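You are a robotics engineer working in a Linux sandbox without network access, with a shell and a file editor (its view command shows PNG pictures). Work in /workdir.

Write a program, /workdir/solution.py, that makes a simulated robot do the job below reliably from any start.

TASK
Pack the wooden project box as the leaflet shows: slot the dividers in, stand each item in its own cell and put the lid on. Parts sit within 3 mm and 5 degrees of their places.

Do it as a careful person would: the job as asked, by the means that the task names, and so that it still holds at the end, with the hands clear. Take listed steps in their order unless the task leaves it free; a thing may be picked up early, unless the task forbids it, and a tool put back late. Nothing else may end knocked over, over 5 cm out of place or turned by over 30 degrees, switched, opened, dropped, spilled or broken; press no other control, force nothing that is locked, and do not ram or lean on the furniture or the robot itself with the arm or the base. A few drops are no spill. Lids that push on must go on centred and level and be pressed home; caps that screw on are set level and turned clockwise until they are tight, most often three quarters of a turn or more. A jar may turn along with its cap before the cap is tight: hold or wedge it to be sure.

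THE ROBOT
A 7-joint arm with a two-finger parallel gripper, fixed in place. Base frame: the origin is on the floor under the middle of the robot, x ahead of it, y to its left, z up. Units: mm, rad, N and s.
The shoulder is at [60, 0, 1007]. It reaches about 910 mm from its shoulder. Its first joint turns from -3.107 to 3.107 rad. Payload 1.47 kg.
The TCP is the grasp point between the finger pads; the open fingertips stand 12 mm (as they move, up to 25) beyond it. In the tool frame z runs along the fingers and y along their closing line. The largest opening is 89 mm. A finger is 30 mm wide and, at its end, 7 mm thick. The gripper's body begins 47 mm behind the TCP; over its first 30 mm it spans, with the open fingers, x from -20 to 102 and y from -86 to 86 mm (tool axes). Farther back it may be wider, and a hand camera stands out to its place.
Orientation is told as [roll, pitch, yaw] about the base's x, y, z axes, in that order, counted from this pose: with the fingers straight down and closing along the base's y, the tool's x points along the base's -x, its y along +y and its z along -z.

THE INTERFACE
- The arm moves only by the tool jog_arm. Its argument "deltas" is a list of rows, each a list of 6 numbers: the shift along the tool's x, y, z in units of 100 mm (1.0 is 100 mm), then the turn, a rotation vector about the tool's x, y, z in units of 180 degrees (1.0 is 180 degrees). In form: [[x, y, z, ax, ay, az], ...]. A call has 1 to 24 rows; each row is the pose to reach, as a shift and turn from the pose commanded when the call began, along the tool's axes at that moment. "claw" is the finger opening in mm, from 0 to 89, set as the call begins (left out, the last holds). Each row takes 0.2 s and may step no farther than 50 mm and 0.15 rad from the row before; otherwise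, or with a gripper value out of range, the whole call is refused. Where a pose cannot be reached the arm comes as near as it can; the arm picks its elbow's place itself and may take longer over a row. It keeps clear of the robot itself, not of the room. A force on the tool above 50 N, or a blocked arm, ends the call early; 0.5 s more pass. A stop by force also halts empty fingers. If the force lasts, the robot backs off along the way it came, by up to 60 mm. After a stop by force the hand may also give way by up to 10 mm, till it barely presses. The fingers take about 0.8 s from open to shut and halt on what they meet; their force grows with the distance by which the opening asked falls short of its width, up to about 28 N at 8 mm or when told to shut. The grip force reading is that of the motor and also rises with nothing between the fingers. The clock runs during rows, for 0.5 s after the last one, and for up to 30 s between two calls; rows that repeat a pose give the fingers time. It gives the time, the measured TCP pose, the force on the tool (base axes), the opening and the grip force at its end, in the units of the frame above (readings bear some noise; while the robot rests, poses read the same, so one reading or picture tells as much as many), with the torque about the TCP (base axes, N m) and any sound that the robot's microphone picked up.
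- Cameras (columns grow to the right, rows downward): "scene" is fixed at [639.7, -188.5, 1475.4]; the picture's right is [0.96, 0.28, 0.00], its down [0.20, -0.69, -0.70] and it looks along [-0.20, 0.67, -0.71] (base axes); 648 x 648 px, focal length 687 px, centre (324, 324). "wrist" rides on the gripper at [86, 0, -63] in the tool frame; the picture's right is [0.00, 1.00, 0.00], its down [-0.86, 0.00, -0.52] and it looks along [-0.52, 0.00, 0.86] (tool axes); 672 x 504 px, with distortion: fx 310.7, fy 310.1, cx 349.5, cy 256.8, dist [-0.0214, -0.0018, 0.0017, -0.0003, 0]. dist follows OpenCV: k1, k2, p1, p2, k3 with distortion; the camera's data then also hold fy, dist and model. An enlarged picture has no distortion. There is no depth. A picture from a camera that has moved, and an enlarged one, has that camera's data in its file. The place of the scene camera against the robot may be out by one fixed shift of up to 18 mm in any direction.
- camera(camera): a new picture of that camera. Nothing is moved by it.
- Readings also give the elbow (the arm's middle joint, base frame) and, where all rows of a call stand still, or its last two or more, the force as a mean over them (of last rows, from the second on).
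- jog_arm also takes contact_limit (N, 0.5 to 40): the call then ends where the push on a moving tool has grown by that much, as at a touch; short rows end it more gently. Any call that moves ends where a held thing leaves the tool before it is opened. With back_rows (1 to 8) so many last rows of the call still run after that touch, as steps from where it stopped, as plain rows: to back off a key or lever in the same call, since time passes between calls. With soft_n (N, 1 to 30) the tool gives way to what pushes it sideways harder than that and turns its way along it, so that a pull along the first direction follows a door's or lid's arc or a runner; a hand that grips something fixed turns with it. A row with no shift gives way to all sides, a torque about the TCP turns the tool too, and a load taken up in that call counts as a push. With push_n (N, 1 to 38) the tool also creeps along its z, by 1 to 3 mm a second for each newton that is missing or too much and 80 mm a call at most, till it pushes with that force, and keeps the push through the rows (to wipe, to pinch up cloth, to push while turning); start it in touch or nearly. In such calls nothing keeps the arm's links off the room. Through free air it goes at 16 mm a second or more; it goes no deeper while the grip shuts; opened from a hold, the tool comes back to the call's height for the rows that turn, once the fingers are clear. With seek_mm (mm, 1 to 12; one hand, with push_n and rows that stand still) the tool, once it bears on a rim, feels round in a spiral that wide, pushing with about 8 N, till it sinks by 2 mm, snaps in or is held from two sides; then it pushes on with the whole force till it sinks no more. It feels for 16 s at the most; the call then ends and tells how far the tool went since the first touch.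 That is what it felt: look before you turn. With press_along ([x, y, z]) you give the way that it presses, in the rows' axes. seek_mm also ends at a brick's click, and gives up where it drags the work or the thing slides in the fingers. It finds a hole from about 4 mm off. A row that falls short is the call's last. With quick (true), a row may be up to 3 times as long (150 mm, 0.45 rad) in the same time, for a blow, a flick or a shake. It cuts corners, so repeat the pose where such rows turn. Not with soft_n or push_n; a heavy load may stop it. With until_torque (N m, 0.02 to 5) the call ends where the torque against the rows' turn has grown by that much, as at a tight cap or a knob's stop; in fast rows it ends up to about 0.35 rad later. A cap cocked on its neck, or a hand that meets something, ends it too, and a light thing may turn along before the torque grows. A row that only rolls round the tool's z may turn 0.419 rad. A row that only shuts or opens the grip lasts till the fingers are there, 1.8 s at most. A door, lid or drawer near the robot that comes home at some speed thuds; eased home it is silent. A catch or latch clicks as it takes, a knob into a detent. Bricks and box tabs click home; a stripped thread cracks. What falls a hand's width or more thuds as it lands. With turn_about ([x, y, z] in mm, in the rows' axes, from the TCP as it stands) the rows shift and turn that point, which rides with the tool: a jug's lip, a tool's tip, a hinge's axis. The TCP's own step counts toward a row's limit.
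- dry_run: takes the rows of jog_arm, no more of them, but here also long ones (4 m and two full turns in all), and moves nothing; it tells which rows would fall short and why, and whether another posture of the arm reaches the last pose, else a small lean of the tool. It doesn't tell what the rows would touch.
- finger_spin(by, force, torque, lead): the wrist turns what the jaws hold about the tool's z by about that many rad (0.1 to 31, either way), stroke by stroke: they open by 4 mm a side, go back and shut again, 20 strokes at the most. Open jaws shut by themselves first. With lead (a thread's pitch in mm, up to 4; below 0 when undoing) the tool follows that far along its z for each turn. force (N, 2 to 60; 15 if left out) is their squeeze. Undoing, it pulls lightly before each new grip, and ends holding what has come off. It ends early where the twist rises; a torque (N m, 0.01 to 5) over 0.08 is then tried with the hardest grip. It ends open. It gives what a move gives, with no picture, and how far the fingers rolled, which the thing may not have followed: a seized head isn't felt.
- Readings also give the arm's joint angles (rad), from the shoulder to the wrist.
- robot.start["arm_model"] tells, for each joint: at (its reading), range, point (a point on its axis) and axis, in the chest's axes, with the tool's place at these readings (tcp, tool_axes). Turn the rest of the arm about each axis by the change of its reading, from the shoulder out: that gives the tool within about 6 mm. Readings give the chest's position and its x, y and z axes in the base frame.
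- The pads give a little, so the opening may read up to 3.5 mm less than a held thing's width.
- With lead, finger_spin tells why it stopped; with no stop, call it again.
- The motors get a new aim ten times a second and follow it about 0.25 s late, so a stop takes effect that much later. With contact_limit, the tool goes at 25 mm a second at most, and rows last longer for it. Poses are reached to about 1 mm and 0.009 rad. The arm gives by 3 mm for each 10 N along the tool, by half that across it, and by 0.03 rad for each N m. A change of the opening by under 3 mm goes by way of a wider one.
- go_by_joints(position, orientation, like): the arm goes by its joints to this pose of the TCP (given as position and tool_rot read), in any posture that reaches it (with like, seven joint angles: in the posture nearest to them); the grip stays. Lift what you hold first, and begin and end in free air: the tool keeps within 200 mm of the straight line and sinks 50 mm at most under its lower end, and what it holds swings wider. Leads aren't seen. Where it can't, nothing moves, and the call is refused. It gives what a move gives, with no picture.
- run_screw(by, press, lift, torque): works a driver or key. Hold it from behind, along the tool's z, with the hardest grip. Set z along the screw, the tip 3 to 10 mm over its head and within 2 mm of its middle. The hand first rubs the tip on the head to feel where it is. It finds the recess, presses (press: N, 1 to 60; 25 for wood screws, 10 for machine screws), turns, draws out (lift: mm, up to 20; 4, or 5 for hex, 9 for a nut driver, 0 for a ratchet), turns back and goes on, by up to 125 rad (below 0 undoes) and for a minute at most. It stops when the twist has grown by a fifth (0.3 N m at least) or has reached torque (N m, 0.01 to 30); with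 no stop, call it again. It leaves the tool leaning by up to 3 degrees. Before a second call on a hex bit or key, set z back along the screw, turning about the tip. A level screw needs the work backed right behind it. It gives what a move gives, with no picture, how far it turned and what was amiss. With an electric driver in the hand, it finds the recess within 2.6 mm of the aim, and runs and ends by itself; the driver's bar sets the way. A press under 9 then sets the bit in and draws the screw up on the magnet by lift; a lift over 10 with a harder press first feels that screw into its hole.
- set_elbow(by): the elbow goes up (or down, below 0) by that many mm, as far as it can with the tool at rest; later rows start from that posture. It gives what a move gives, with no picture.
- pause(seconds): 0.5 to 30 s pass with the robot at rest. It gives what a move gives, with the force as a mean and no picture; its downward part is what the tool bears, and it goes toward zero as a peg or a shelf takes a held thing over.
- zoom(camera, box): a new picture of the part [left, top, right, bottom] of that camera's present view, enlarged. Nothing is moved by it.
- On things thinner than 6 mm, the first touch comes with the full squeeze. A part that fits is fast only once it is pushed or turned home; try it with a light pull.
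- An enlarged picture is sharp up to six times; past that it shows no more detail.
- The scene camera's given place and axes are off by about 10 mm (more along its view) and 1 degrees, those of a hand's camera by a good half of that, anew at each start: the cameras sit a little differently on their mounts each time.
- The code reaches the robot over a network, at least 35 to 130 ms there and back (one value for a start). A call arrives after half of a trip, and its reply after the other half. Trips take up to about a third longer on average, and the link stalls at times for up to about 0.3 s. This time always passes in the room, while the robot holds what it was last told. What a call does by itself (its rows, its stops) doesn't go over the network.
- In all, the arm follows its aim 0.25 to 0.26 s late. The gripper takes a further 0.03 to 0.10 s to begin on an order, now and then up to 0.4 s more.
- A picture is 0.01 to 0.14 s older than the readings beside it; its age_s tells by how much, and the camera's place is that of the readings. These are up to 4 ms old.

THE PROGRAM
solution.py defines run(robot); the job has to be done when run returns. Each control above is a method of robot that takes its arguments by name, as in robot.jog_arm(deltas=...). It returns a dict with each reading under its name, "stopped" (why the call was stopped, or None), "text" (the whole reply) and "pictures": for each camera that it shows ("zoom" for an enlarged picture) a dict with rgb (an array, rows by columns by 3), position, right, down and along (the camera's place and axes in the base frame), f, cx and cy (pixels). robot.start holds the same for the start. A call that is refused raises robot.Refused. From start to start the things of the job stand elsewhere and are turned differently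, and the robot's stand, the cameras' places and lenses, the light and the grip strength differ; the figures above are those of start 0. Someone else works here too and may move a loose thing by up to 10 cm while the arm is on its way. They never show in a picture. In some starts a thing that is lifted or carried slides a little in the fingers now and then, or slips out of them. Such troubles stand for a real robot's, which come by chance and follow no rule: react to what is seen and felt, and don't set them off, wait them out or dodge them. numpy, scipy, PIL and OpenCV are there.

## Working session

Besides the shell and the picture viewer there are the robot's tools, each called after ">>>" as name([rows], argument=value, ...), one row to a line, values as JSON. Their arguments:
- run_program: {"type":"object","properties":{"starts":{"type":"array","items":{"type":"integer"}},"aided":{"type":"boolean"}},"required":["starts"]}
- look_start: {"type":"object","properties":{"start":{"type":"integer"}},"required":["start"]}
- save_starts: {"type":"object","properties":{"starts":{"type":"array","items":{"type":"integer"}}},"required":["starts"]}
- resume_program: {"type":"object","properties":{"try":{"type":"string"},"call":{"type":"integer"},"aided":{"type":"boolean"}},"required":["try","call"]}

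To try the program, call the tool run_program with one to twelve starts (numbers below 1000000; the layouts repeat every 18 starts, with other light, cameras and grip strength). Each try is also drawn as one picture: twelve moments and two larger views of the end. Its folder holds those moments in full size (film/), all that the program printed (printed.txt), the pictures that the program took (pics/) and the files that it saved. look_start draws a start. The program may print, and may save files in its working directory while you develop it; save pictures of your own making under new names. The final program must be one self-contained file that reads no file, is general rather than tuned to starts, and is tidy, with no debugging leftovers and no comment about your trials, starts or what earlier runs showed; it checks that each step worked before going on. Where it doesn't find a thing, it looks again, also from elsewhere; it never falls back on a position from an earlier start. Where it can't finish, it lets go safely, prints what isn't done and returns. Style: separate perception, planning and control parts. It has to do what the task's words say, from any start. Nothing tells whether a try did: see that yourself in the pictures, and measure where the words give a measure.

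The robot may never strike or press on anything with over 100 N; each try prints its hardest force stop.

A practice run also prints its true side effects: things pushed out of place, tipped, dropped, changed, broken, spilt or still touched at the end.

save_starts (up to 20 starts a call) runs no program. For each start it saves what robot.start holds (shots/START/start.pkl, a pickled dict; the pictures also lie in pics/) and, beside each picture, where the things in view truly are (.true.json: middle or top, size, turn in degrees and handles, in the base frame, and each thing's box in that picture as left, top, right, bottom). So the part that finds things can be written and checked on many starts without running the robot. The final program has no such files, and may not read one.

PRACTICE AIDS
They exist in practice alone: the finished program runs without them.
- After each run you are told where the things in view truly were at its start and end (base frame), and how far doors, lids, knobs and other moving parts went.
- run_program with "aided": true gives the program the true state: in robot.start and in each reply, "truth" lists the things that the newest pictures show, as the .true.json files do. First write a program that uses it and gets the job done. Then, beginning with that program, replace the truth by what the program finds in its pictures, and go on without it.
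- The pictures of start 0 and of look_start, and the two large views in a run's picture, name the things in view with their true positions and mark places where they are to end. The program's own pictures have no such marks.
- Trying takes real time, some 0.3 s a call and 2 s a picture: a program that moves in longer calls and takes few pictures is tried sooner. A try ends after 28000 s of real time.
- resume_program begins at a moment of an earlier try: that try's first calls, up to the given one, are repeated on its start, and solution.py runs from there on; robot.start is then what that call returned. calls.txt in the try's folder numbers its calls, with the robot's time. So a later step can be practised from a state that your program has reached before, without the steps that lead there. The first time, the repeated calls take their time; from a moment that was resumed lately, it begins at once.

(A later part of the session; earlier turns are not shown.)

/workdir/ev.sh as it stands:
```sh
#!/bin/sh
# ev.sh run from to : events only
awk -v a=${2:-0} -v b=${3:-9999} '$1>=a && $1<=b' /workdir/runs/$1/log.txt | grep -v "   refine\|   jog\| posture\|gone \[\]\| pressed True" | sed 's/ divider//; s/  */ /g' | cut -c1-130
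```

>>> run_program(starts=[45,47,48,50,51,52,36,41,43,44,49,38])

```text
start 45: the program ran to its end; ended at 731 s after 337 calls; force stops 0; side effects: none; picture: runs/015_start45/film.png
truly, at the start (base frame, mm): long divider middle [455.0, 221.0, 767.0], turned -45.0 degrees; long divider middle [477.0, 243.0, 767.0], turned -45.0 degrees; short divider middle [389.0, 155.0, 767.0], turned -45.0 degrees; short divider middle [411.0, 177.0, 767.0], turned -45.0 degrees; short divider middle [433.0, 199.0, 767.0], turned -45.0 degrees; small dye bottle middle [140.0, 676.0, 778.0], turned 148.0 degrees; small dye bottle middle [222.0, 711.0, 778.0], turned -156.0 degrees; small dye bottle middle [201.0, 645.0, 778.0], turned 177.0 degrees; small dye bottle middle [269.0, 365.0, 778.0], turned 59.0 degrees; waxed thread spool middle [-35.0, 730.0, 768.0], turned -112.0 degrees; waxed thread spool middle [141.0, 408.0, 777.0], turned -168.0 degrees; waxed thread spool middle [93.0, 741.0, 777.0], turned 36.0 degrees; waxed thread spool middle [19.0, 496.0, 777.0], turned -140.0 degrees; edge slicker middle [96.0, 501.0, 778.0], turned 153.0 degrees; beeswax stick middle [180.0, 342.0, 776.0], turned 95.0 degrees; rivet tin middle [-42.0, 643.0, 776.0], turned -125.0 degrees
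truly, at the end (base frame, mm): long divider middle [322.0, 455.0, 772.0], turned -45.0 degrees; long divider middle [357.0, 491.0, 772.0], turned -45.0 degrees; short divider middle [376.0, 436.0, 772.0], turned 45.0 degrees; short divider middle [339.0, 473.0, 772.0], turned 45.0 degrees; short divider middle [302.0, 509.0, 772.0], turned 45.0 degrees; small dye bottle middle [319.0, 563.0, 783.0], turned 153.0 degrees; small dye bottle middle [356.0, 526.0, 783.0], turned 169.0 degrees; small dye bottle middle [392.0, 489.0, 783.0], turned 143.0 degrees; small dye bottle middle [429.0, 454.0, 783.0], turned 84.0 degrees; waxed thread spool middle [284.0, 528.0, 782.0], turned -87.0 degrees; waxed thread spool middle [321.0, 490.0, 782.0], turned -153.0 degrees; waxed thread spool middle [358.0, 454.0, 782.0], turned 42.0 degrees; waxed thread spool middle [395.0, 419.0, 782.0], turned -105.0 degrees; edge slicker middle [248.0, 492.0, 783.0], turned 108.0 degrees; beeswax stick middle [286.0, 455.0, 781.0], turned 70.0 degrees; rivet tin middle [323.0, 419.0, 781.0], turned -179.0 degrees
The box is packed and its lid is on.

start 47: the program ran to its end; ended at 775 s after 363 calls; force stops 0; side effects: none; picture: runs/015_start47/film.png
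truly, at the start (base frame, mm): long divider middle [737.0, -62.0, 767.0], turned -45.0 degrees; long divider middle [759.0, -40.0, 767.0], turned -45.0 degrees; short divider middle [672.0, -127.0, 767.0], turned -45.0 degrees; short divider middle [694.0, -106.0, 767.0], turned -45.0 degrees; short divider middle [716.0, -84.0, 767.0], turned -45.0 degrees; small dye bottle middle [395.0, 402.0, 778.0], turned 151.0 degrees; small dye bottle middle [539.0, 376.0, 778.0], turned 48.0 degrees; small dye bottle middle [308.0, 430.0, 778.0], turned -121.0 degrees; small dye bottle middle [411.0, 128.0, 778.0], turned -128.0 degrees; waxed thread spool middle [523.0, 65.0, 777.0], turned 69.0 degrees; waxed thread spool middle [381.0, 302.0, 777.0], turned 66.0 degrees; waxed thread spool middle [292.0, 286.0, 777.0], turned -98.0 degrees; waxed thread spool middle [454.0, 256.0, 777.0], turned -129.0 degrees; edge slicker middle [460.0, 411.0, 778.0], turned 66.0 degrees; beeswax stick middle [479.0, 141.0, 776.0], turned 28.0 degrees; rivet tin middle [170.0, 364.0, 767.0], turned 111.0 degrees
truly, at the end (base frame, mm): long divider middle [603.0, 175.0, 772.0], turned -45.0 degrees; long divider middle [639.0, 210.0, 772.0], turned -45.0 degrees; short divider middle [657.0, 155.0, 772.0], turned 45.0 degrees; short divider middle [621.0, 192.0, 772.0], turned 45.0 degrees; short divider middle [584.0, 230.0, 772.0], turned 45.0 degrees; small dye bottle middle [601.0, 282.0, 783.0], turned 105.0 degrees; small dye bottle middle [637.0, 246.0, 783.0], turned 53.0 degrees; small dye bottle middle [675.0, 209.0, 783.0], turned -136.0 degrees; small dye bottle middle [710.0, 172.0, 783.0], turned -143.0 degrees; waxed thread spool middle [566.0, 248.0, 782.0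], turned 32.0 degrees; waxed thread spool middle [603.0, 210.0, 782.0], turned 21.0 degrees; waxed thread spool middle [640.0, 173.0, 782.0], turned -153.0 degrees; waxed thread spool middle [677.0, 136.0, 782.0], turned 156.0 degrees; edge slicker middle [530.0, 213.0, 783.0], turned 61.0 degrees; beeswax stick middle [567.0, 175.0, 781.0], turned 53.0 degrees; rivet tin middle [603.0, 139.0, 781.0], turned 86.0 degrees
cream spool: the fingers did not close on it
The box is packed and its lid is on.

start 48: the program ran to its end; ended at 712 s after 332 calls; force stops 0; side effects: none; picture: runs/015_start48/film.png
truly, at the start (base frame, mm): long divider middle [525.0, 151.0, 767.0], turned -45.0 degrees; long divider middle [547.0, 172.0, 767.0], turned -45.0 degrees; short divider middle [460.0, 85.0, 767.0], turned -45.0 degrees; short divider middle [482.0, 107.0, 767.0], turned -45.0 degrees; short divider middle [503.0, 129.0, 767.0], turned -45.0 degrees; small dye bottle middle [261.0, 596.0, 778.0], turned -43.0 degrees; small dye bottle middle [325.0, 621.0, 778.0], turned 6.0 degrees; small dye bottle middle [230.0, 486.0, 778.0], turned 28.0 degrees; small dye bottle middle [283.0, 345.0, 778.0], turned -177.0 degrees; waxed thread spool middle [197.0, 608.0, 777.0], turned 64.0 degrees; waxed thread spool middle [20.0, 621.0, 768.0], turned 110.0 degrees; waxed thread spool middle [103.0, 637.0, 777.0], turned -68.0 degrees; waxed thread spool middle [376.0, 253.0, 777.0], turned 51.0 degrees; edge slicker middle [240.0, 382.0, 778.0], turned 108.0 degrees; beeswax stick middle [287.0, 266.0, 776.0], turned -113.0 degrees; rivet tin middle [232.0, 659.0, 776.0], turned 160.0 degrees
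truly, at the end (base frame, mm): long divider middle [392.0, 385.0, 772.0], turned -45.0 degrees; long divider middle [428.0, 420.0, 772.0], turned -45.0 degrees; short divider middle [447.0, 366.0, 772.0], turned 45.0 degrees; short divider middle [410.0, 402.0, 772.0], turned 45.0 degrees; short divider middle [374.0, 439.0, 772.0], turned 45.0 degrees; small dye bottle middle [391.0, 492.0, 783.0], turned -49.0 degrees; small dye bottle middle [428.0, 455.0, 783.0], turned -19.0 degrees; small dye bottle middle [464.0, 418.0, 783.0], turned 2.0 degrees; small dye bottle middle [500.0, 381.0, 783.0], turned -152.0 degrees; waxed thread spool middle [355.0, 458.0, 782.0], turned 108.0 degrees; waxed thread spool middle [392.0, 420.0, 782.0], turned 115.0 degrees; waxed thread spool middle [429.0, 384.0, 782.0], turned -60.0 degrees; waxed thread spool middle [465.0, 347.0, 782.0], turned -35.0 degrees; edge slicker middle [320.0, 422.0, 783.0], turned 93.0 degrees; beeswax stick middle [356.0, 386.0, 781.0], turned -117.0 degrees; rivet tin middle [393.0, 348.0, 781.0], turned 125.0 degrees
The box is packed and its lid is on.

start 50: the program ran to its end; ended at 751 s after 345 calls; force stops 0; side effects: none; picture: runs/015_start50/film.png
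truly, at the start (base frame, mm): long divider middle [478.0, -115.0, 767.0], turned -90.0 degrees; long divider middle [509.0, -115.0, 767.0], turned -90.0 degrees; short divider middle [385.0, -115.0, 767.0], turned -90.0 degrees; short divider middle [416.0, -115.0, 767.0], turned -90.0 degrees; short divider middle [447.0, -115.0, 767.0], turned -90.0 degrees; small dye bottle middle [417.0, 82.0, 778.0], turned -90.0 degrees; small dye bottle middle [426.0, 267.0, 778.0], turned -11.0 degrees; small dye bottle middle [356.0, 454.0, 778.0], turned -128.0 degrees; small dye bottle middle [494.0, 476.0, 778.0], turned -134.0 degrees; waxed thread spool middle [677.0, 292.0, 777.0], turned 167.0 degrees; waxed thread spool middle [513.0, 588.0, 768.0], turned 16.0 degrees; waxed thread spool middle [506.0, 293.0, 777.0], turned -4.0 degrees; waxed thread spool middle [448.0, 579.0, 768.0], turned -34.0 degrees; edge slicker middle [607.0, 288.0, 778.0], turned 166.0 degrees; beeswax stick middle [643.0, 402.0, 776.0], turned 146.0 degrees; rivet tin middle [638.0, 533.0, 776.0], turned 139.0 degrees
truly, at the end (base frame, mm): long divider middle [550.0, 145.0, 772.0], turned -90.0 degrees; long divider middle [600.0, 145.0, 772.0], turned -90.0 degrees; short divider middle [576.0, 93.0, 772.0], turned 0.0 degrees; short divider middle [575.0, 145.0, 772.0], turned 0.0 degrees; short divider middle [575.0, 197.0, 772.0], turned 0.0 degrees; small dye bottle middle [624.0, 222.0, 783.0], turned -60.0 degrees; small dye bottle middle [625.0, 171.0, 783.0], turned -51.0 degrees; small dye bottle middle [625.0, 119.0, 783.0], turned 172.0 degrees; small dye bottle middle [625.0, 67.0, 783.0], turned -145.0 degrees; waxed thread spool middle [575.0, 223.0, 782.0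], turned -133.0 degrees; waxed thread spool middle [575.0, 171.0, 782.0], turned 16.0 degrees; waxed thread spool middle [575.0, 118.0, 782.0], turned -24.0 degrees; waxed thread spool middle [575.0, 66.0, 782.0], turned -14.0 degrees; edge slicker middle [526.0, 223.0, 783.0], turned 96.0 degrees; beeswax stick middle [525.0, 171.0, 781.0], turned 116.0 degrees; rivet tin middle [525.0, 119.0, 781.0], turned 99.0 degrees
The box is packed and its lid is on.

start 51: the program ran to its end; ended at 976 s after 431 calls; force stops 0; side effects: none; picture: runs/015_start51/film.png
truly, at the start (base frame, mm): long divider middle [525.0, 221.0, 767.0], turned -45.0 degrees; long divider middle [547.0, 243.0, 767.0], turned -45.0 degrees; short divider middle [460.0, 155.0, 767.0], turned -45.0 degrees; short divider middle [482.0, 177.0, 767.0], turned -45.0 degrees; short divider middle [504.0, 199.0, 767.0], turned -45.0 degrees; small dye bottle middle [351.0, 346.0, 778.0], turned 29.0 degrees; small dye bottle middle [80.0, 650.0, 778.0], turned 108.0 degrees; small dye bottle middle [221.0, 611.0, 778.0], turned 142.0 degrees; small dye bottle middle [232.0, 752.0, 778.0], turned -19.0 degrees; waxed thread spool middle [69.0, 763.0, 768.0], turned 158.0 degrees; waxed thread spool middle [218.0, 370.0, 777.0], turned -65.0 degrees; waxed thread spool middle [-15.0, 668.0, 768.0], turned 92.0 degrees; waxed thread spool middle [115.0, 700.0, 777.0], turned 66.0 degrees; edge slicker middle [151.0, 822.0, 769.0], turned -133.0 degrees; beeswax stick middle [110.0, 496.0, 776.0], turned 61.0 degrees; rivet tin middle [163.0, 552.0, 776.0], turned -64.0 degrees
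truly, at the end (base frame, mm): long divider middle [393.0, 457.0, 772.0], turned -45.0 degrees; long divider middle [428.0, 492.0, 772.0], turned -45.0 degrees; short divider middle [447.0, 438.0, 772.0], turned 45.0 degrees; short divider middle [411.0, 475.0, 772.0], turned 45.0 degrees; short divider middle [374.0, 511.0, 772.0], turned 45.0 degrees; small dye bottle middle [391.0, 565.0, 783.0], turned 64.0 degrees; small dye bottle middle [427.0, 528.0, 783.0], turned 64.0 degrees; small dye bottle middle [464.0, 492.0, 783.0], turned 105.0 degrees; small dye bottle middle [501.0, 454.0, 783.0], turned -14.0 degrees; waxed thread spool middle [355.0, 530.0, 782.0], turned -168.0 degrees; waxed thread spool middle [392.0, 493.0, 782.0], turned -40.0 degrees; waxed thread spool middle [429.0, 456.0, 782.0], turned 86.0 degrees; waxed thread spool middle [466.0, 419.0, 782.0], turned 100.0 degrees; edge slicker middle [319.0, 495.0, 783.0], turned 162.0 degrees; beeswax stick middle [356.0, 457.0, 781.0], turned 26.0 degrees; rivet tin middle [392.0, 420.0, 781.0], turned -99.0 degrees
blue bottle: the fingers did not close on it
leather stamp: it slipped out of the fingers
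The box is packed and its lid is on.

start 52: the program ran to its end; ended at 748 s after 351 calls; force stops 0; side effects: none; picture: runs/015_start52/film.png
truly, at the start (base frame, mm): long divider middle [490.0, 257.0, 767.0], turned -45.0 degrees; long divider middle [512.0, 278.0, 767.0], turned -45.0 degrees; short divider middle [424.0, 191.0, 767.0], turned -45.0 degrees; short divider middle [446.0, 213.0, 767.0], turned -45.0 degrees; short divider middle [468.0, 235.0, 767.0], turned -45.0 degrees; small dye bottle middle [151.0, 677.0, 778.0], turned -122.0 degrees; small dye bottle middle [125.0, 792.0, 778.0], turned 88.0 degrees; small dye bottle middle [237.0, 385.0, 778.0], turned -73.0 degrees; small dye bottle middle [130.0, 611.0, 778.0], turned 130.0 degrees; waxed thread spool middle [175.0, 746.0, 777.0], turned 111.0 degrees; waxed thread spool middle [151.0, 448.0, 777.0], turned 17.0 degrees; waxed thread spool middle [268.0, 674.0, 777.0], turned 83.0 degrees; waxed thread spool middle [297.0, 406.0, 777.0], turned -136.0 degrees; edge slicker middle [-63.0, 681.0, 769.0], turned 155.0 degrees; beeswax stick middle [52.0, 709.0, 776.0], turned -173.0 degrees; rivet tin middle [73.0, 542.0, 776.0], turned -151.0 degrees
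truly, at the end (base frame, mm): long divider middle [357.0, 491.0, 772.0], turned -45.0 degrees; long divider middle [393.0, 526.0, 772.0], turned -45.0 degrees; short divider middle [412.0, 471.0, 772.0], turned 45.0 degrees; short divider middle [375.0, 508.0, 772.0], turned 45.0 degrees; short divider middle [339.0, 545.0, 772.0], turned 44.0 degrees; small dye bottle middle [356.0, 599.0, 783.0], turned -117.0 degrees; small dye bottle middle [392.0, 561.0, 783.0], turned 34.0 degrees; small dye bottle middle [428.0, 524.0, 783.0], turned -99.0 degrees; small dye bottle middle [465.0, 487.0, 783.0], turned 134.0 degrees; waxed thread spool middle [320.0, 564.0, 782.0], turned 156.0 degrees; waxed thread spool middle [357.0, 526.0, 782.0], turned 31.0 degrees; waxed thread spool middle [393.0, 489.0, 782.0], turned 108.0 degrees; waxed thread spool middle [430.0, 452.0, 782.0], turned -71.0 degrees; edge slicker middle [285.0, 528.0, 783.0], turned 100.0 degrees; beeswax stick middle [321.0, 492.0, 781.0], turned 142.0 degrees; rivet tin middle [358.0, 455.0, 781.0], turned 164.0 degrees
The box is packed and its lid is on.

start 36: the program ran to its end; ended at 795 s after 367 calls; force stops 0; side effects: none; picture: runs/015_start36/film.png
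truly, at the start (base frame, mm): long divider middle [596.0, 221.0, 767.0], turned -45.0 degrees; long divider middle [618.0, 243.0, 767.0], turned -45.0 degrees; short divider middle [530.0, 155.0, 767.0], turned -45.0 degrees; short divider middle [552.0, 177.0, 767.0], turned -45.0 degrees; short divider middle [574.0, 199.0, 767.0], turned -45.0 degrees; small dye bottle middle [222.0, 570.0, 778.0], turned -3.0 degrees; small dye bottle middle [224.0, 452.0, 778.0], turned 75.0 degrees; small dye bottle middle [295.0, 346.0, 778.0], turned 95.0 degrees; small dye bottle middle [314.0, 686.0, 778.0], turned 50.0 degrees; waxed thread spool middle [191.0, 710.0, 777.0], turned -153.0 degrees; waxed thread spool middle [334.0, 426.0, 777.0], turned 89.0 degrees; waxed thread spool middle [102.0, 588.0, 777.0], turned 114.0 degrees; waxed thread spool middle [464.0, 295.0, 777.0], turned 23.0 degrees; edge slicker middle [352.0, 640.0, 778.0], turned -120.0 degrees; beeswax stick middle [239.0, 789.0, 776.0], turned -32.0 degrees; rivet tin middle [95.0, 696.0, 767.0], turned 124.0 degrees
truly, at the end (base frame, mm): long divider middle [464.0, 455.0, 772.0], turned -45.0 degrees; long divider middle [499.0, 491.0, 772.0], turned -45.0 degrees; short divider middle [519.0, 436.0, 772.0], turned 45.0 degrees; short divider middle [481.0, 473.0, 772.0], turned 45.0 degrees; short divider middle [445.0, 509.0, 772.0], turned 45.0 degrees; small dye bottle middle [462.0, 563.0, 783.0], turned 12.0 degrees; small dye bottle middle [498.0, 527.0, 783.0], turned 50.0 degrees; small dye bottle middle [535.0, 489.0, 783.0], turned 80.0 degrees; small dye bottle middle [572.0, 453.0, 783.0], turned 25.0 degrees; waxed thread spool middle [426.0, 529.0, 782.0], turned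 -108.0 degrees; waxed thread spool middle [463.0, 491.0, 782.0], turned 123.0 degrees; waxed thread spool middle [501.0, 455.0, 782.0], turned 119.0 degrees; waxed thread spool middle [536.0, 418.0, 782.0], turned -52.0 degrees; edge slicker middle [390.0, 493.0, 783.0], turned -146.0 degrees; beeswax stick middle [428.0, 456.0, 781.0], turned -30.0 degrees; rivet tin middle [464.0, 419.0, 781.0], turned 79.0 degrees
beeswax stick: the fingers did not close on it
The box is packed and its lid is on.

start 41: the program ran to its end; ended at 907 s after 428 calls; force stops 0; side effects: none; picture: runs/015_start41/film.png
truly, at the start (base frame, mm): long divider middle [561.0, 257.0, 767.0], turned -45.0 degrees; long divider middle [583.0, 278.0, 767.0], turned -45.0 degrees; short divider middle [495.0, 191.0, 767.0], turned -45.0 degrees; short divider middle [517.0, 213.0, 767.0], turned -45.0 degrees; short divider middle [539.0, 235.0, 767.0], turned -45.0 degrees; small dye bottle middle [197.0, 819.0, 778.0], turned -177.0 degrees; small dye bottle middle [132.0, 527.0, 778.0], turned -38.0 degrees; small dye bottle middle [370.0, 696.0, 778.0], turned 170.0 degrees; small dye bottle middle [9.0, 697.0, 769.0], turned -168.0 degrees; waxed thread spool middle [334.0, 628.0, 777.0], turned 25.0 degrees; waxed thread spool middle [228.0, 425.0, 777.0], turned 119.0 degrees; waxed thread spool middle [60.0, 636.0, 777.0], turned -61.0 degrees; waxed thread spool middle [265.0, 559.0, 777.0], turned -49.0 degrees; edge slicker middle [320.0, 445.0, 778.0], turned 48.0 degrees; beeswax stick middle [100.0, 564.0, 776.0], turned -125.0 degrees; rivet tin middle [289.0, 738.0, 776.0], turned 47.0 degrees
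truly, at the end (base frame, mm): long divider middle [429.0, 491.0, 772.0], turned -45.0 degrees; long divider middle [464.0, 527.0, 772.0], turned -45.0 degrees; short divider middle [482.0, 472.0, 772.0], turned 45.0 degrees; short divider middle [446.0, 510.0, 772.0], turned 45.0 degrees; short divider middle [410.0, 546.0, 772.0], turned 45.0 degrees; small dye bottle middle [426.0, 599.0, 783.0], turned -153.0 degrees; small dye bottle middle [463.0, 562.0, 783.0], turned -93.0 degrees; small dye bottle middle [500.0, 525.0, 783.0], turned 135.0 degrees; small dye bottle middle [538.0, 490.0, 783.0], turned 138.0 degrees; waxed thread spool middle [390.0, 564.0, 782.0], turned 80.0 degrees; waxed thread spool middle [429.0, 527.0, 782.0], turned 144.0 degrees; waxed thread spool middle [465.0, 490.0, 782.0], turned -56.0 degrees; waxed thread spool middle [502.0, 454.0, 782.0], turned 16.0 degrees; edge slicker middle [357.0, 529.0, 783.0], turned 34.0 degrees; beeswax stick middle [393.0, 492.0, 781.0], turned -170.0 degrees; rivet tin middle [429.0, 455.0, 781.0], turned 22.0 degrees
long divider 1: it slipped out of the fingers
black bottle: the fingers met something
The box is packed and its lid is on.

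start 43: the program ran to its end; ended at 899 s after 434 calls; force stops 0; side effects: none; picture: runs/015_start43/film.png
truly, at the start (base frame, mm): long divider middle [478.0, -115.0, 767.0], turned -90.0 degrees; long divider middle [509.0, -115.0, 767.0], turned -90.0 degrees; short divider middle [385.0, -115.0, 767.0], turned -90.0 degrees; short divider middle [416.0, -115.0, 767.0], turned -90.0 degrees; short divider middle [447.0, -115.0, 767.0], turned -90.0 degrees; small dye bottle middle [627.0, 438.0, 778.0], turned 63.0 degrees; small dye bottle middle [500.0, 489.0, 778.0], turned 112.0 degrees; small dye bottle middle [648.0, 319.0, 778.0], turned -23.0 degrees; small dye bottle middle [637.0, 539.0, 778.0], turned 64.0 degrees; waxed thread spool middle [374.0, 206.0, 777.0], turned 83.0 degrees; waxed thread spool middle [449.0, 188.0, 777.0], turned -64.0 degrees; waxed thread spool middle [409.0, 595.0, 768.0], turned 55.0 degrees; waxed thread spool middle [384.0, 87.0, 777.0], turned -86.0 degrees; edge slicker middle [503.0, 412.0, 778.0], turned 25.0 degrees; beeswax stick middle [570.0, 590.0, 767.0], turned -109.0 degrees; rivet tin middle [485.0, 581.0, 767.0], turned -136.0 degrees
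truly, at the end (base frame, mm): long divider middle [549.0, 147.0, 772.0], turned -90.0 degrees; long divider middle [599.0, 147.0, 772.0], turned -90.0 degrees; short divider middle [574.0, 95.0, 772.0], turned 0.0 degrees; short divider middle [573.0, 147.0, 772.0], turned 0.0 degrees; short divider middle [574.0, 199.0, 772.0], turned 0.0 degrees; small dye bottle middle [623.0, 225.0, 783.0], turned 36.0 degrees; small dye bottle middle [623.0, 173.0, 783.0], turned 61.0 degrees; small dye bottle middle [622.0, 121.0, 783.0], turned -53.0 degrees; small dye bottle middle [623.0, 69.0, 783.0], turned 74.0 degrees; waxed thread spool middle [573.0, 224.0, 782.0], turned 143.0 degrees; waxed thread spool middle [573.0, 172.0, 782.0], turned -45.0 degrees; waxed thread spool middle [574.0, 121.0, 782.0], turned 45.0 degrees; waxed thread spool middle [573.0, 69.0, 782.0], turned -16.0 degrees; edge slicker middle [523.0, 226.0, 783.0], turned -15.0 degrees; beeswax stick middle [524.0, 173.0, 781.0], turned -112.0 degrees; rivet tin middle [524.0, 121.0, 781.0], turned 174.0 degrees
beeswax stick: the fingers did not close on it
The box is packed and its lid is on.

start 44: the program ran to its end; ended at 1150 s after 479 calls; force stops 0; side effects: none; picture: runs/015_start44/film.png
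truly, at the start (base frame, mm): long divider middle [738.0, 9.0, 767.0], turned -45.0 degrees; long divider middle [759.0, 31.0, 767.0], turned -45.0 degrees; short divider middle [672.0, -57.0, 767.0], turned -45.0 degrees; short divider middle [694.0, -35.0, 767.0], turned -45.0 degrees; short divider middle [716.0, -13.0, 767.0], turned -45.0 degrees; small dye bottle middle [180.0, 442.0, 769.0], turned -54.0 degrees; small dye bottle middle [369.0, 516.0, 778.0], turned -153.0 degrees; small dye bottle middle [479.0, 335.0, 778.0], turned 59.0 degrees; small dye bottle middle [542.0, 139.0, 778.0], turned -97.0 degrees; waxed thread spool middle [399.0, 349.0, 777.0], turned -164.0 degrees; waxed thread spool middle [258.0, 526.0, 768.0], turned 93.0 degrees; waxed thread spool middle [519.0, 441.0, 777.0], turned 97.0 degrees; waxed thread spool middle [281.0, 333.0, 777.0], turned 68.0 degrees; edge slicker middle [440.0, 160.0, 778.0], turned -126.0 degrees; beeswax stick middle [472.0, 525.0, 776.0], turned -113.0 degrees; rivet tin middle [214.0, 380.0, 776.0], turned 2.0 degrees
truly, at the end (base frame, mm): long divider middle [603.0, 243.0, 772.0], turned -45.0 degrees; long divider middle [639.0, 278.0, 772.0], turned -45.0 degrees; short divider middle [659.0, 224.0, 772.0], turned 46.0 degrees; short divider middle [620.0, 260.0, 772.0], turned 46.0 degrees; short divider middle [584.0, 297.0, 772.0], turned 46.0 degrees; small dye bottle middle [600.0, 351.0, 783.0], turned -78.0 degrees; small dye bottle middle [637.0, 314.0, 783.0], turned -168.0 degrees; small dye bottle middle [674.0, 278.0, 783.0], turned 94.0 degrees; small dye bottle middle [711.0, 241.0, 783.0], turned -111.0 degrees; waxed thread spool middle [565.0, 315.0, 782.0], turned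 112.0 degrees; waxed thread spool middle [603.0, 279.0, 782.0], turned 18.0 degrees; waxed thread spool middle [640.0, 243.0, 782.0], turned 52.0 degrees; waxed thread spool middle [677.0, 205.0, 782.0], turned -69.0 degrees; edge slicker middle [530.0, 279.0, 783.0], turned -101.0 degrees; beeswax stick middle [567.0, 243.0, 781.0], turned -117.0 degrees; rivet tin middle [605.0, 206.0, 781.0], turned -23.0 degrees
short divider 3: it slipped out of the fingers
teal spool: it slipped out of the fingers
teal spool: it slipped out of the fingers
The box is packed and its lid is on.

start 49: the program ran to its end; ended at 818 s after 365 calls; force stops 0; side effects: none; picture: runs/015_start49/film.png
truly, at the start (base frame, mm): long divider middle [525.0, 221.0, 767.0], turned -45.0 degrees; long divider middle [547.0, 243.0, 767.0], turned -45.0 degrees; short divider middle [460.0, 155.0, 767.0], turned -45.0 degrees; short divider middle [482.0, 177.0, 767.0], turned -45.0 degrees; short divider middle [504.0, 199.0, 767.0], turned -45.0 degrees; small dye bottle middle [267.0, 564.0, 778.0], turned -61.0 degrees; small dye bottle middle [9.0, 626.0, 778.0], turned -80.0 degrees; small dye bottle middle [349.0, 656.0, 778.0], turned -117.0 degrees; small dye bottle middle [102.0, 535.0, 778.0], turned -28.0 degrees; waxed thread spool middle [14.0, 709.0, 768.0], turned -135.0 degrees; waxed thread spool middle [232.0, 706.0, 777.0], turned 138.0 degrees; waxed thread spool middle [90.0, 790.0, 768.0], turned 74.0 degrees; waxed thread spool middle [183.0, 568.0, 777.0], turned 124.0 degrees; edge slicker middle [151.0, 711.0, 778.0], turned -153.0 degrees; beeswax stick middle [219.0, 377.0, 776.0], turned -159.0 degrees; rivet tin middle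 [267.0, 423.0, 776.0], turned -118.0 degrees
truly, at the end (base frame, mm): long divider middle [393.0, 456.0, 772.0], turned -45.0 degrees; long divider middle [428.0, 491.0, 772.0], turned -45.0 degrees; short divider middle [448.0, 436.0, 772.0], turned 45.0 degrees; short divider middle [411.0, 473.0, 772.0], turned 45.0 degrees; short divider middle [374.0, 510.0, 772.0], turned 45.0 degrees; small dye bottle middle [391.0, 564.0, 783.0], turned -46.0 degrees; small dye bottle middle [427.0, 527.0, 783.0], turned -124.0 degrees; small dye bottle middle [464.0, 491.0, 783.0], turned -142.0 degrees; small dye bottle middle [501.0, 453.0, 783.0], turned -33.0 degrees; waxed thread spool middle [355.0, 528.0, 782.0], turned -118.0 degrees; waxed thread spool middle [393.0, 491.0, 782.0], turned 157.0 degrees; waxed thread spool middle [429.0, 454.0, 782.0], turned 79.0 degrees; waxed thread spool middle [467.0, 417.0, 782.0], turned 169.0 degrees; edge slicker middle [320.0, 493.0, 783.0], turned 172.0 degrees; beeswax stick middle [357.0, 457.0, 781.0], turned 178.0 degrees; rivet tin middle [394.0, 420.0, 781.0], turned -133.0 degrees
cream spool: the fingers did not close on it
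The box is packed and its lid is on.

start 38: the program ran to its end; ended at 739 s after 327 calls; force stops 0; side effects: none; picture: runs/015_start38/film.png
truly, at the start (base frame, mm): long divider middle [525.0, 151.0, 767.0], turned -45.0 degrees; long divider middle [547.0, 172.0, 767.0], turned -45.0 degrees; short divider middle [460.0, 85.0, 767.0], turned -45.0 degrees; short divider middle [482.0, 107.0, 767.0], turned -45.0 degrees; short divider middle [503.0, 129.0, 767.0], turned -45.0 degrees; small dye bottle middle [322.0, 211.0, 778.0], turned 103.0 degrees; small dye bottle middle [90.0, 702.0, 769.0], turned 52.0 degrees; small dye bottle middle [177.0, 556.0, 778.0], turned -14.0 degrees; small dye bottle middle [350.0, 593.0, 778.0], turned 7.0 degrees; waxed thread spool middle [234.0, 674.0, 777.0], turned 71.0 degrees; waxed thread spool middle [58.0, 441.0, 777.0], turned -50.0 degrees; waxed thread spool middle [21.0, 523.0, 777.0], turned -11.0 degrees; waxed thread spool middle [127.0, 488.0, 777.0], turned 110.0 degrees; edge slicker middle [2.0, 595.0, 769.0], turned -75.0 degrees; beeswax stick middle [195.0, 463.0, 776.0], turned -96.0 degrees; rivet tin middle [260.0, 347.0, 776.0], turned 133.0 degrees
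truly, at the end (base frame, mm): long divider middle [394.0, 386.0, 772.0], turned -45.0 degrees; long divider middle [429.0, 421.0, 772.0], turned -45.0 degrees; short divider middle [449.0, 367.0, 772.0], turned 45.0 degrees; short divider middle [412.0, 404.0, 772.0], turned 45.0 degrees; short divider middle [375.0, 440.0, 772.0], turned 45.0 degrees; small dye bottle middle [391.0, 495.0, 783.0], turned 148.0 degrees; small dye bottle middle [428.0, 458.0, 783.0], turned 7.0 degrees; small dye bottle middle [465.0, 421.0, 783.0], turned -49.0 degrees; small dye bottle middle [502.0, 384.0, 783.0], turned 32.0 degrees; waxed thread spool middle [356.0, 460.0, 782.0], turned 116.0 degrees; waxed thread spool middle [393.0, 422.0, 782.0], turned -45.0 degrees; waxed thread spool middle [430.0, 386.0, 782.0], turned -5.0 degrees; waxed thread spool middle [468.0, 349.0, 782.0], turned 155.0 degrees; edge slicker middle [321.0, 423.0, 783.0], turned -129.0 degrees; beeswax stick middle [358.0, 386.0, 781.0], turned -121.0 degrees; rivet tin middle [395.0, 350.0, 781.0], turned 119.0 degrees
The box is packed and its lid is on.
```

```bash
cd /workdir; cp solution.py v/good_015.py; ls runs/015_start45 runs/015_start45/film | tr '\n' ' '; grep -l "truly" -r runs/015_start45 | head; cat runs/015_start45/printed.txt | cut -c1-200; for r in runs/015_*; do echo $r $(grep " pressed" $r/log.txt | tail -1 | cut -d' ' -f2- | tr -s ' ') "|" $(grep "confirm lid" $r/log.txt | tail -1| cut -d' ' -f4-) "|" $(grep "confirm leather" $r/log.txt | tail -1 | cut -d' ' -f5-11); done
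```

```text
runs/015_start45: calls.txt film film.png log.txt pics printed.txt rec.pkl solution.py state.pkl  runs/015_start45/film: 00_0s.png 01_27s.png 02_80s.png 03_111s.png 04_138s.png 05_179s.png 06_225s.png 07_291s.png 08_365s.png 09_491s.png 10_616s.png 11_731s.png The box is packed and its lid is on.
runs/015_start36 pressed True [-0.06 0.25 0.66] [-1. -0.1 -0.1] | 2 0.70 [-0.0 0.3 65.2] lean 0.0 yaw -0.0 | 2 0.44 [77.5 -50.6 5.0] lean 0.0
runs/015_start38 pressed True [ 0.72 -0.31 0.2 ] [ 0. -1. 0.5] | 2 0.68 [-1.1 1.0 65.2] lean 0.0 yaw 0.1 | 3 0.44 [78.1 -50.1 5.0] lean 0.0
runs/015_start41 pressed True [0.35 0.56 0.27] [0.3 0.3 0.3] | 2 0.71 [-0.6 0.5 65.2] lean 0.0 yaw -0.2 | 3 0.43 [77.7 -49.8 5.0] lean 0.0
runs/015_start43 pressed True [ 0.49 -0.18 0.3 ] [-0.6 0.6 1. ] | 2 0.66 [-1.0 1.0 65.2] lean 0.0 yaw 0.0 | 3 0.43 [79.7 -50.0 5.0] lean 0.0
runs/015_start44 pressed True [ 0.07 -0.23 0.24] [-0.5 -0.4 0.2] | 2 0.72 [0.3 0.2 65.2] lean 0.0 yaw -0.0 | 3 0.46 [78.6 -50.6 5.0] lean 0.0
runs/015_start45 pressed True [ 0.28 -0.28 0.2 ] [ 0.4 0.9 -0.7] | 2 0.67 [-0.6 0.6 65.2] lean 0.0 yaw -0.1 | 3 0.50 [78.8 -50.2 5.0] lean 0.0
runs/015_start47 pressed True [-0.5 -0.12 -0.03] [-0.2 0.3 0.2] | 2 0.65 [0.2 -0.7 65.2] lean 0.0 yaw -0.1 | 3 0.43 [77.4 -51.4 5.0] lean 0.0
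runs/015_start48 pressed True [0.08 0.5 0.3 ] [ 0.9 -0.3 -0.1] | 2 0.70 [0.7 -0.0 65.2] lean 0.0 yaw -0.2 | 3 0.46 [78.4 -50.4 5.0] lean 0.0
runs/015_start49 pressed True [ 1.1 -0.39 0. ] [-0.2 -1. 0.2] | 2 0.68 [-0.1 0.8 65.2] lean 0.0 yaw 0.0 | 3 0.48 [78.1 -49.8 5.0] lean 0.0
runs/015_start50 pressed True [ 0.57 -0.65 -1.9 ] [-1.3 -0.7 -0.2] | 2 0.66 [-0.7 0.8 65.2] lean 0.0 yaw 0.0 | 3 0.49 [78.4 -51.0 5.0] lean 0.0
runs/015_start51 pressed True [0.85 0.07 0.4 ] [-0.8 0. 0. ] | 2 0.70 [-0.3 0.6 65.2] lean 0.0 yaw -0.1 | 3 0.42 [78.4 -50.0 5.0] lean 0.0
runs/015_start52 pressed True [0.07 0.09 0.5 ] [-0.5 -0.4 1.1] | 2 0.69 [1.1 0.3 65.2] lean 0.0 yaw -0.0 | 3 0.46 [78.2 -50.3 5.0] lean 0.0
```

```bash
cd /workdir && cat > chk.py <<'E'
"""end truths (5 dividers + 11 items, x y pairs) against the leaflet's grid, which is fitted to the dividers"""
import numpy as np,sys
G=np.array([(0,-25),(0,25),(52,0),(0,0),(-52,0)]+[(x,y) for y in (50,0,-50) for x in (-78,-26,26,78)][:11],float)
for l in sys.stdin:
    s,*v=l.split(); P=np.array(v,float).reshape(16,2); z,g=P@[1,1j],G@[1,1j]
    a=np.exp(1j*np.angle(((z-z.mean())*np.conj(g-g.mean())).sum())); e=z/a-g; e-=e[2:5].real.mean()+1j*e[:2].imag.mean()
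    print(s,'dividers max %.1f  items max %.1f mean %.1f'%(abs(e[:5]).max(),abs(e[5:]).max(),abs(e[5:]).mean()), 'bias %.1f %.1f'%(e[5:].mean().real,e[5:].mean().imag))
E
python3 chk.py <<'E'
45 322 455 357 491 376 436 339 473 302 509 319 563 356 526 392 489 429 454 284 528 321 490 358 454 395 419 248 492 286 455 323 419
47 603 175 639 210 657 155 621 192 584 230 601 282 637 246 675 209 710 172 566 248 603 210 640 173 677 136 530 213 567 175 603 139
48 392 385 428 420 447 366 410 402 374 439 391 492 428 455 464 418 500 381 355 458 392 420 429 384 465 347 320 422 356 386 393 348
50 550 145 600 145 576 93 575 145 575 197 624 222 625 171 625 119 625 67 575 223 575 171 575 118 575 66 526 223 525 171 525 119
51 393 457 428 492 447 438 411 475 374 511 391 565 427 528 464 492 501 454 355 530 392 493 429 456 466 419 319 495 356 457 392 420
52 357 491 393 526 412 471 375 508 339 545 356 599 392 561 428 524 465 487 320 564 357 526 393 489 430 452 285 528 321 492 358 455
36 464 455 499 491 519 436 481 473 445 509 462 563 498 527 535 489 572 453 426 529 463 491 501 455 536 418 390 493 428 456 464 419
41 429 491 464 527 482 472 446 510 410 546 426 599 463 562 500 525 538 490 390 564 429 527 465 490 502 454 357 529 393 492 429 455
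43 549 147 599 147 574 95 573 147 574 199 623 225 623 173 622 121 623 69 573 224 573 172 574 121 573 69 523 226 524 173 524 121
44 603 243 639 278 659 224 620 260 584 297 600 351 637 314 674 278 711 241 565 315 603 279 640 243 677 205 530 279 567 243 605 206
49 393 456 428 491 448 436 411 473 374 510 391 564 427 527 464 491 501 453 355 528 393 491 429 454 467 417 320 493 357 457 394 420
38 394 386 429 421 449 367 412 404 375 440 391 495 428 458 465 421 502 384 356 460 393 422 430 386 468 349 321 423 358 386 395 350
E
cat > fin.py <<'E'
import sys,glob,cv2,numpy as np
ims=[]
for r in sorted(glob.glob(f'/workdir/runs/{sys.argv[1]}_*')):
    f=sorted(glob.glob(r+'/pics/*zoom*.png'))[-1]; im=cv2.resize(cv2.imread(f),(480,360),interpolation=cv2.INTER_AREA)
    cv2.putText(im,r.split('start')[1],(5,22),0,.7,(255,255,255),2); ims.append(im)
while len(ims)%4: ims.append(ims[0]*0)
cv2.imwrite('/workdir/v/a.png',np.vstack([np.hstack(ims[i:i+4]) for i in range(0,len(ims),4)]))
E
ls runs/015_start45/pics | tail -4; python3 fin.py 015
```

```text
45 dividers max 0.7  items max 1.8 mean 0.8 bias 0.2 -0.5
47 dividers max 0.8  items max 1.7 mean 1.0 bias 0.3 -0.5
48 dividers max 0.8  items max 1.0 mean 0.7 bias 0.2 -0.3
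50 dividers max 1.0  items max 1.4 mean 0.4 bias 0.3 0.0
51 dividers max 0.7  items max 1.6 mean 0.6 bias -0.2 -0.3
52 dividers max 0.7  items max 1.4 mean 0.8 bias -0.2 -0.5
36 dividers max 0.8  items max 1.3 mean 0.8 bias -0.4 -0.1
41 dividers max 1.2  items max 1.5 mean 1.1 bias 0.8 -0.1
43 dividers max 1.0  items max 2.0 mean 0.9 bias 0.1 -0.8
44 dividers max 1.2  items max 1.0 mean 0.6 bias -0.1 -0.2
49 dividers max 0.8  items max 1.2 mean 0.8 bias -0.3 -0.1
38 dividers max 0.7  items max 1.9 mean 0.7 bias -0.5 0.4
379_zoom.json
379_zoom.png
381_zoom.json
381_zoom.png
```

View /workdir/v/a.png

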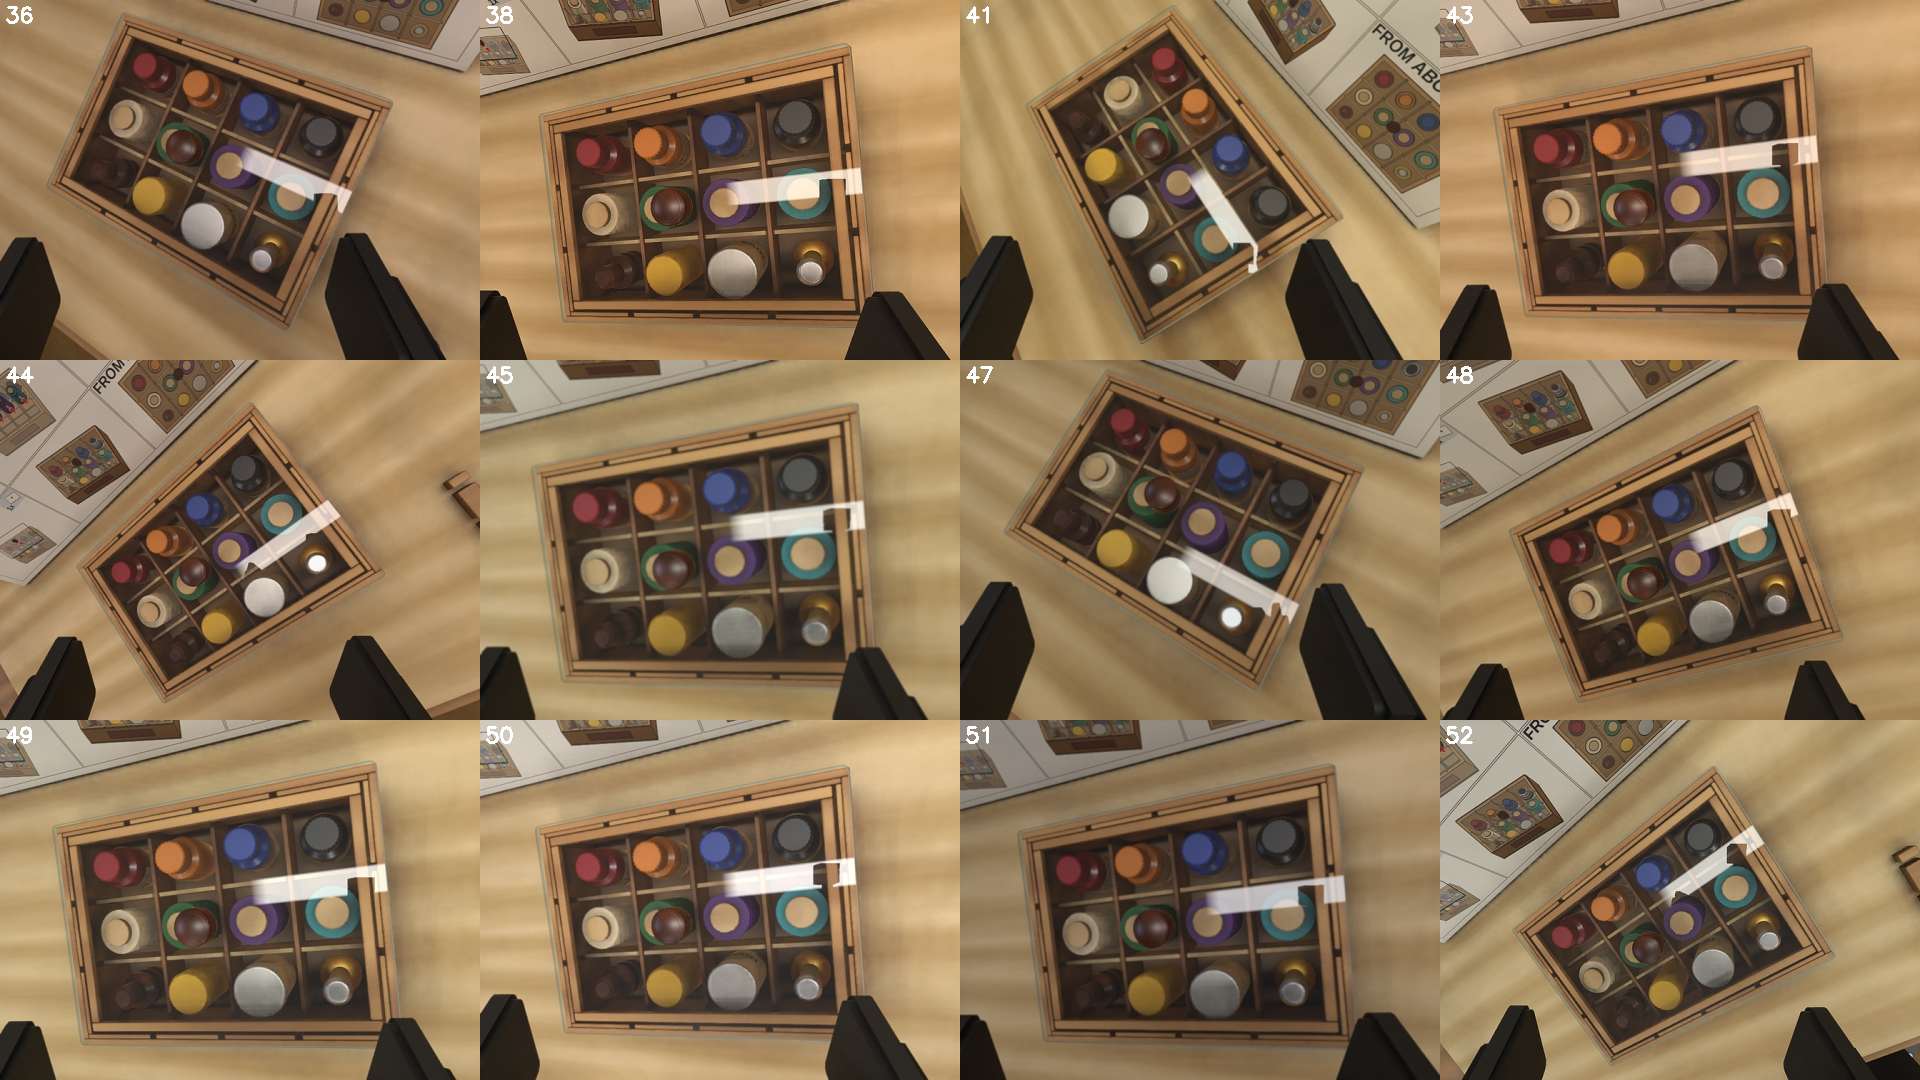

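```bash
cd /workdir && cat > an.py <<'E'
import sys,glob,re,collections
for r in sorted(glob.glob(f'/workdir/runs/{sys.argv[1]}_*')):
    L=[l for l in open(r+'/log.txt') if 'refine' not in l]; txt=''.join(L)
    mv=[(int(m[1]),m[2],abs(float(m[3]))<100 and abs(float(m[4]))<70) for m in re.finditer(r'(\d+) move (.*?) w .* to \[(\S+) (\S+)',txt)]
    c=collections.Counter(n for _,n,b in mv if b); st=collections.Counter(n for _,n,b in mv if not b)
    catches=len([1 for m in re.finditer(r' work .*\] (\S+)',txt) if float(m[1])>3])
    low=[(m[1],m[2],m[3]) for m in re.finditer(r'(\d+) confirm (.*?) \d (0\.[0-3]\d|0) ',txt)]
    wl=min(float(m[1]) for m in re.finditer(r' watch .* (\S+)\n',txt))
    print(r[-7:],'again',{n:[k for k,x,b in mv if x==n and b] for n,v in c.items() if v>1},'staged',sum(st.values()),'catches',catches,'low',' '.join(f'{a}:{b.split()[0]}:{c}' for a,b,c in low),'watch',wl,'boxagain',txt.count('box again'))
E
python3 an.py 015; sh ev.sh 015_start41 | grep -B4 -A5 "met something" | cut -c1-110
```

```text
start36 again {'beeswax stick': [272, 297]} staged 1 catches 0 low 283:beeswax:0.01 341:edge:0.37 watch 0.75 boxagain 1
start38 again {} staged 0 catches 1 low  watch 0.81 boxagain 1
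start41 again {'long divider 1': [28, 43], 'black bottle': [221, 240, 385]} staged 3 catches 0 low 230:black:0.17 watch 0.79 boxagain 2
start43 again {'red bottle': [141, 381]} staged 3 catches 4 low 294:beeswax:0.06 watch 0.74 boxagain 2
start44 again {'short divider 3': [117, 136, 156], 'teal spool': [273, 362, 380]} staged 2 catches 2 low  watch 0.82 boxagain 1
start45 again {} staged 0 catches 1 low  watch 0.72 boxagain 1
start47 again {'cream spool': [194, 219]} staged 0 catches 0 low 205:cream:0.04 watch 0.76 boxagain 1
start48 again {} staged 0 catches 0 low  watch 0.76 boxagain 1
start49 again {'cream spool': [185, 206]} staged 1 catches 0 low 196:cream:0.07 watch 0.82 boxagain 1
start50 again {} staged 1 catches 0 low  watch 0.75 boxagain 1
start51 again {'blue bottle': [159, 180], 'leather stamp': [354, 371, 389]} staged 3 catches 0 low 170:blue:0.01 watch 0.77 boxagain 1
start52 again {} staged 1 catches 0 low  watch 0.73 boxagain 1
218 stand [-0.12 -0.43 0.1 ]
221 confirm blue bottle 1 0.66 [25.7 49.7 5.0] lean 0.0 yaw 90.0
221 move black bottle w 23.20 tilt 0.00 0.00 cost 1.46 to [78.0 50.0 5.0] lean 0.0 yaw 130.0
223 confirm black bottle 1 0.63 [-442.1 -175.1 -9.0] lean 0.0 yaw 45.0
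225 TROUBLE black bottle the fingers met something
230 confirm black bottle 2 0.17 [-442.4 -156.5 -9.0] lean 0.0 yaw 45.0
236 find black bottle 0.57 [-430.6 -146.3 -9.0] lean 0.0 yaw 45.0
240 confirm black bottle 2 0.71 [-430.8 -146.2 -9.0] lean 0.0 yaw 45.0
240 move black bottle w 23.20 tilt 10.00 10.00 cost 1.63 to [78.0 50.0 5.0] lean 0.0 yaw 90.0
242 confirm black bottle 1 0.64 [-431.5 -145.8 -9.0] lean 0.0 yaw 45.0
```

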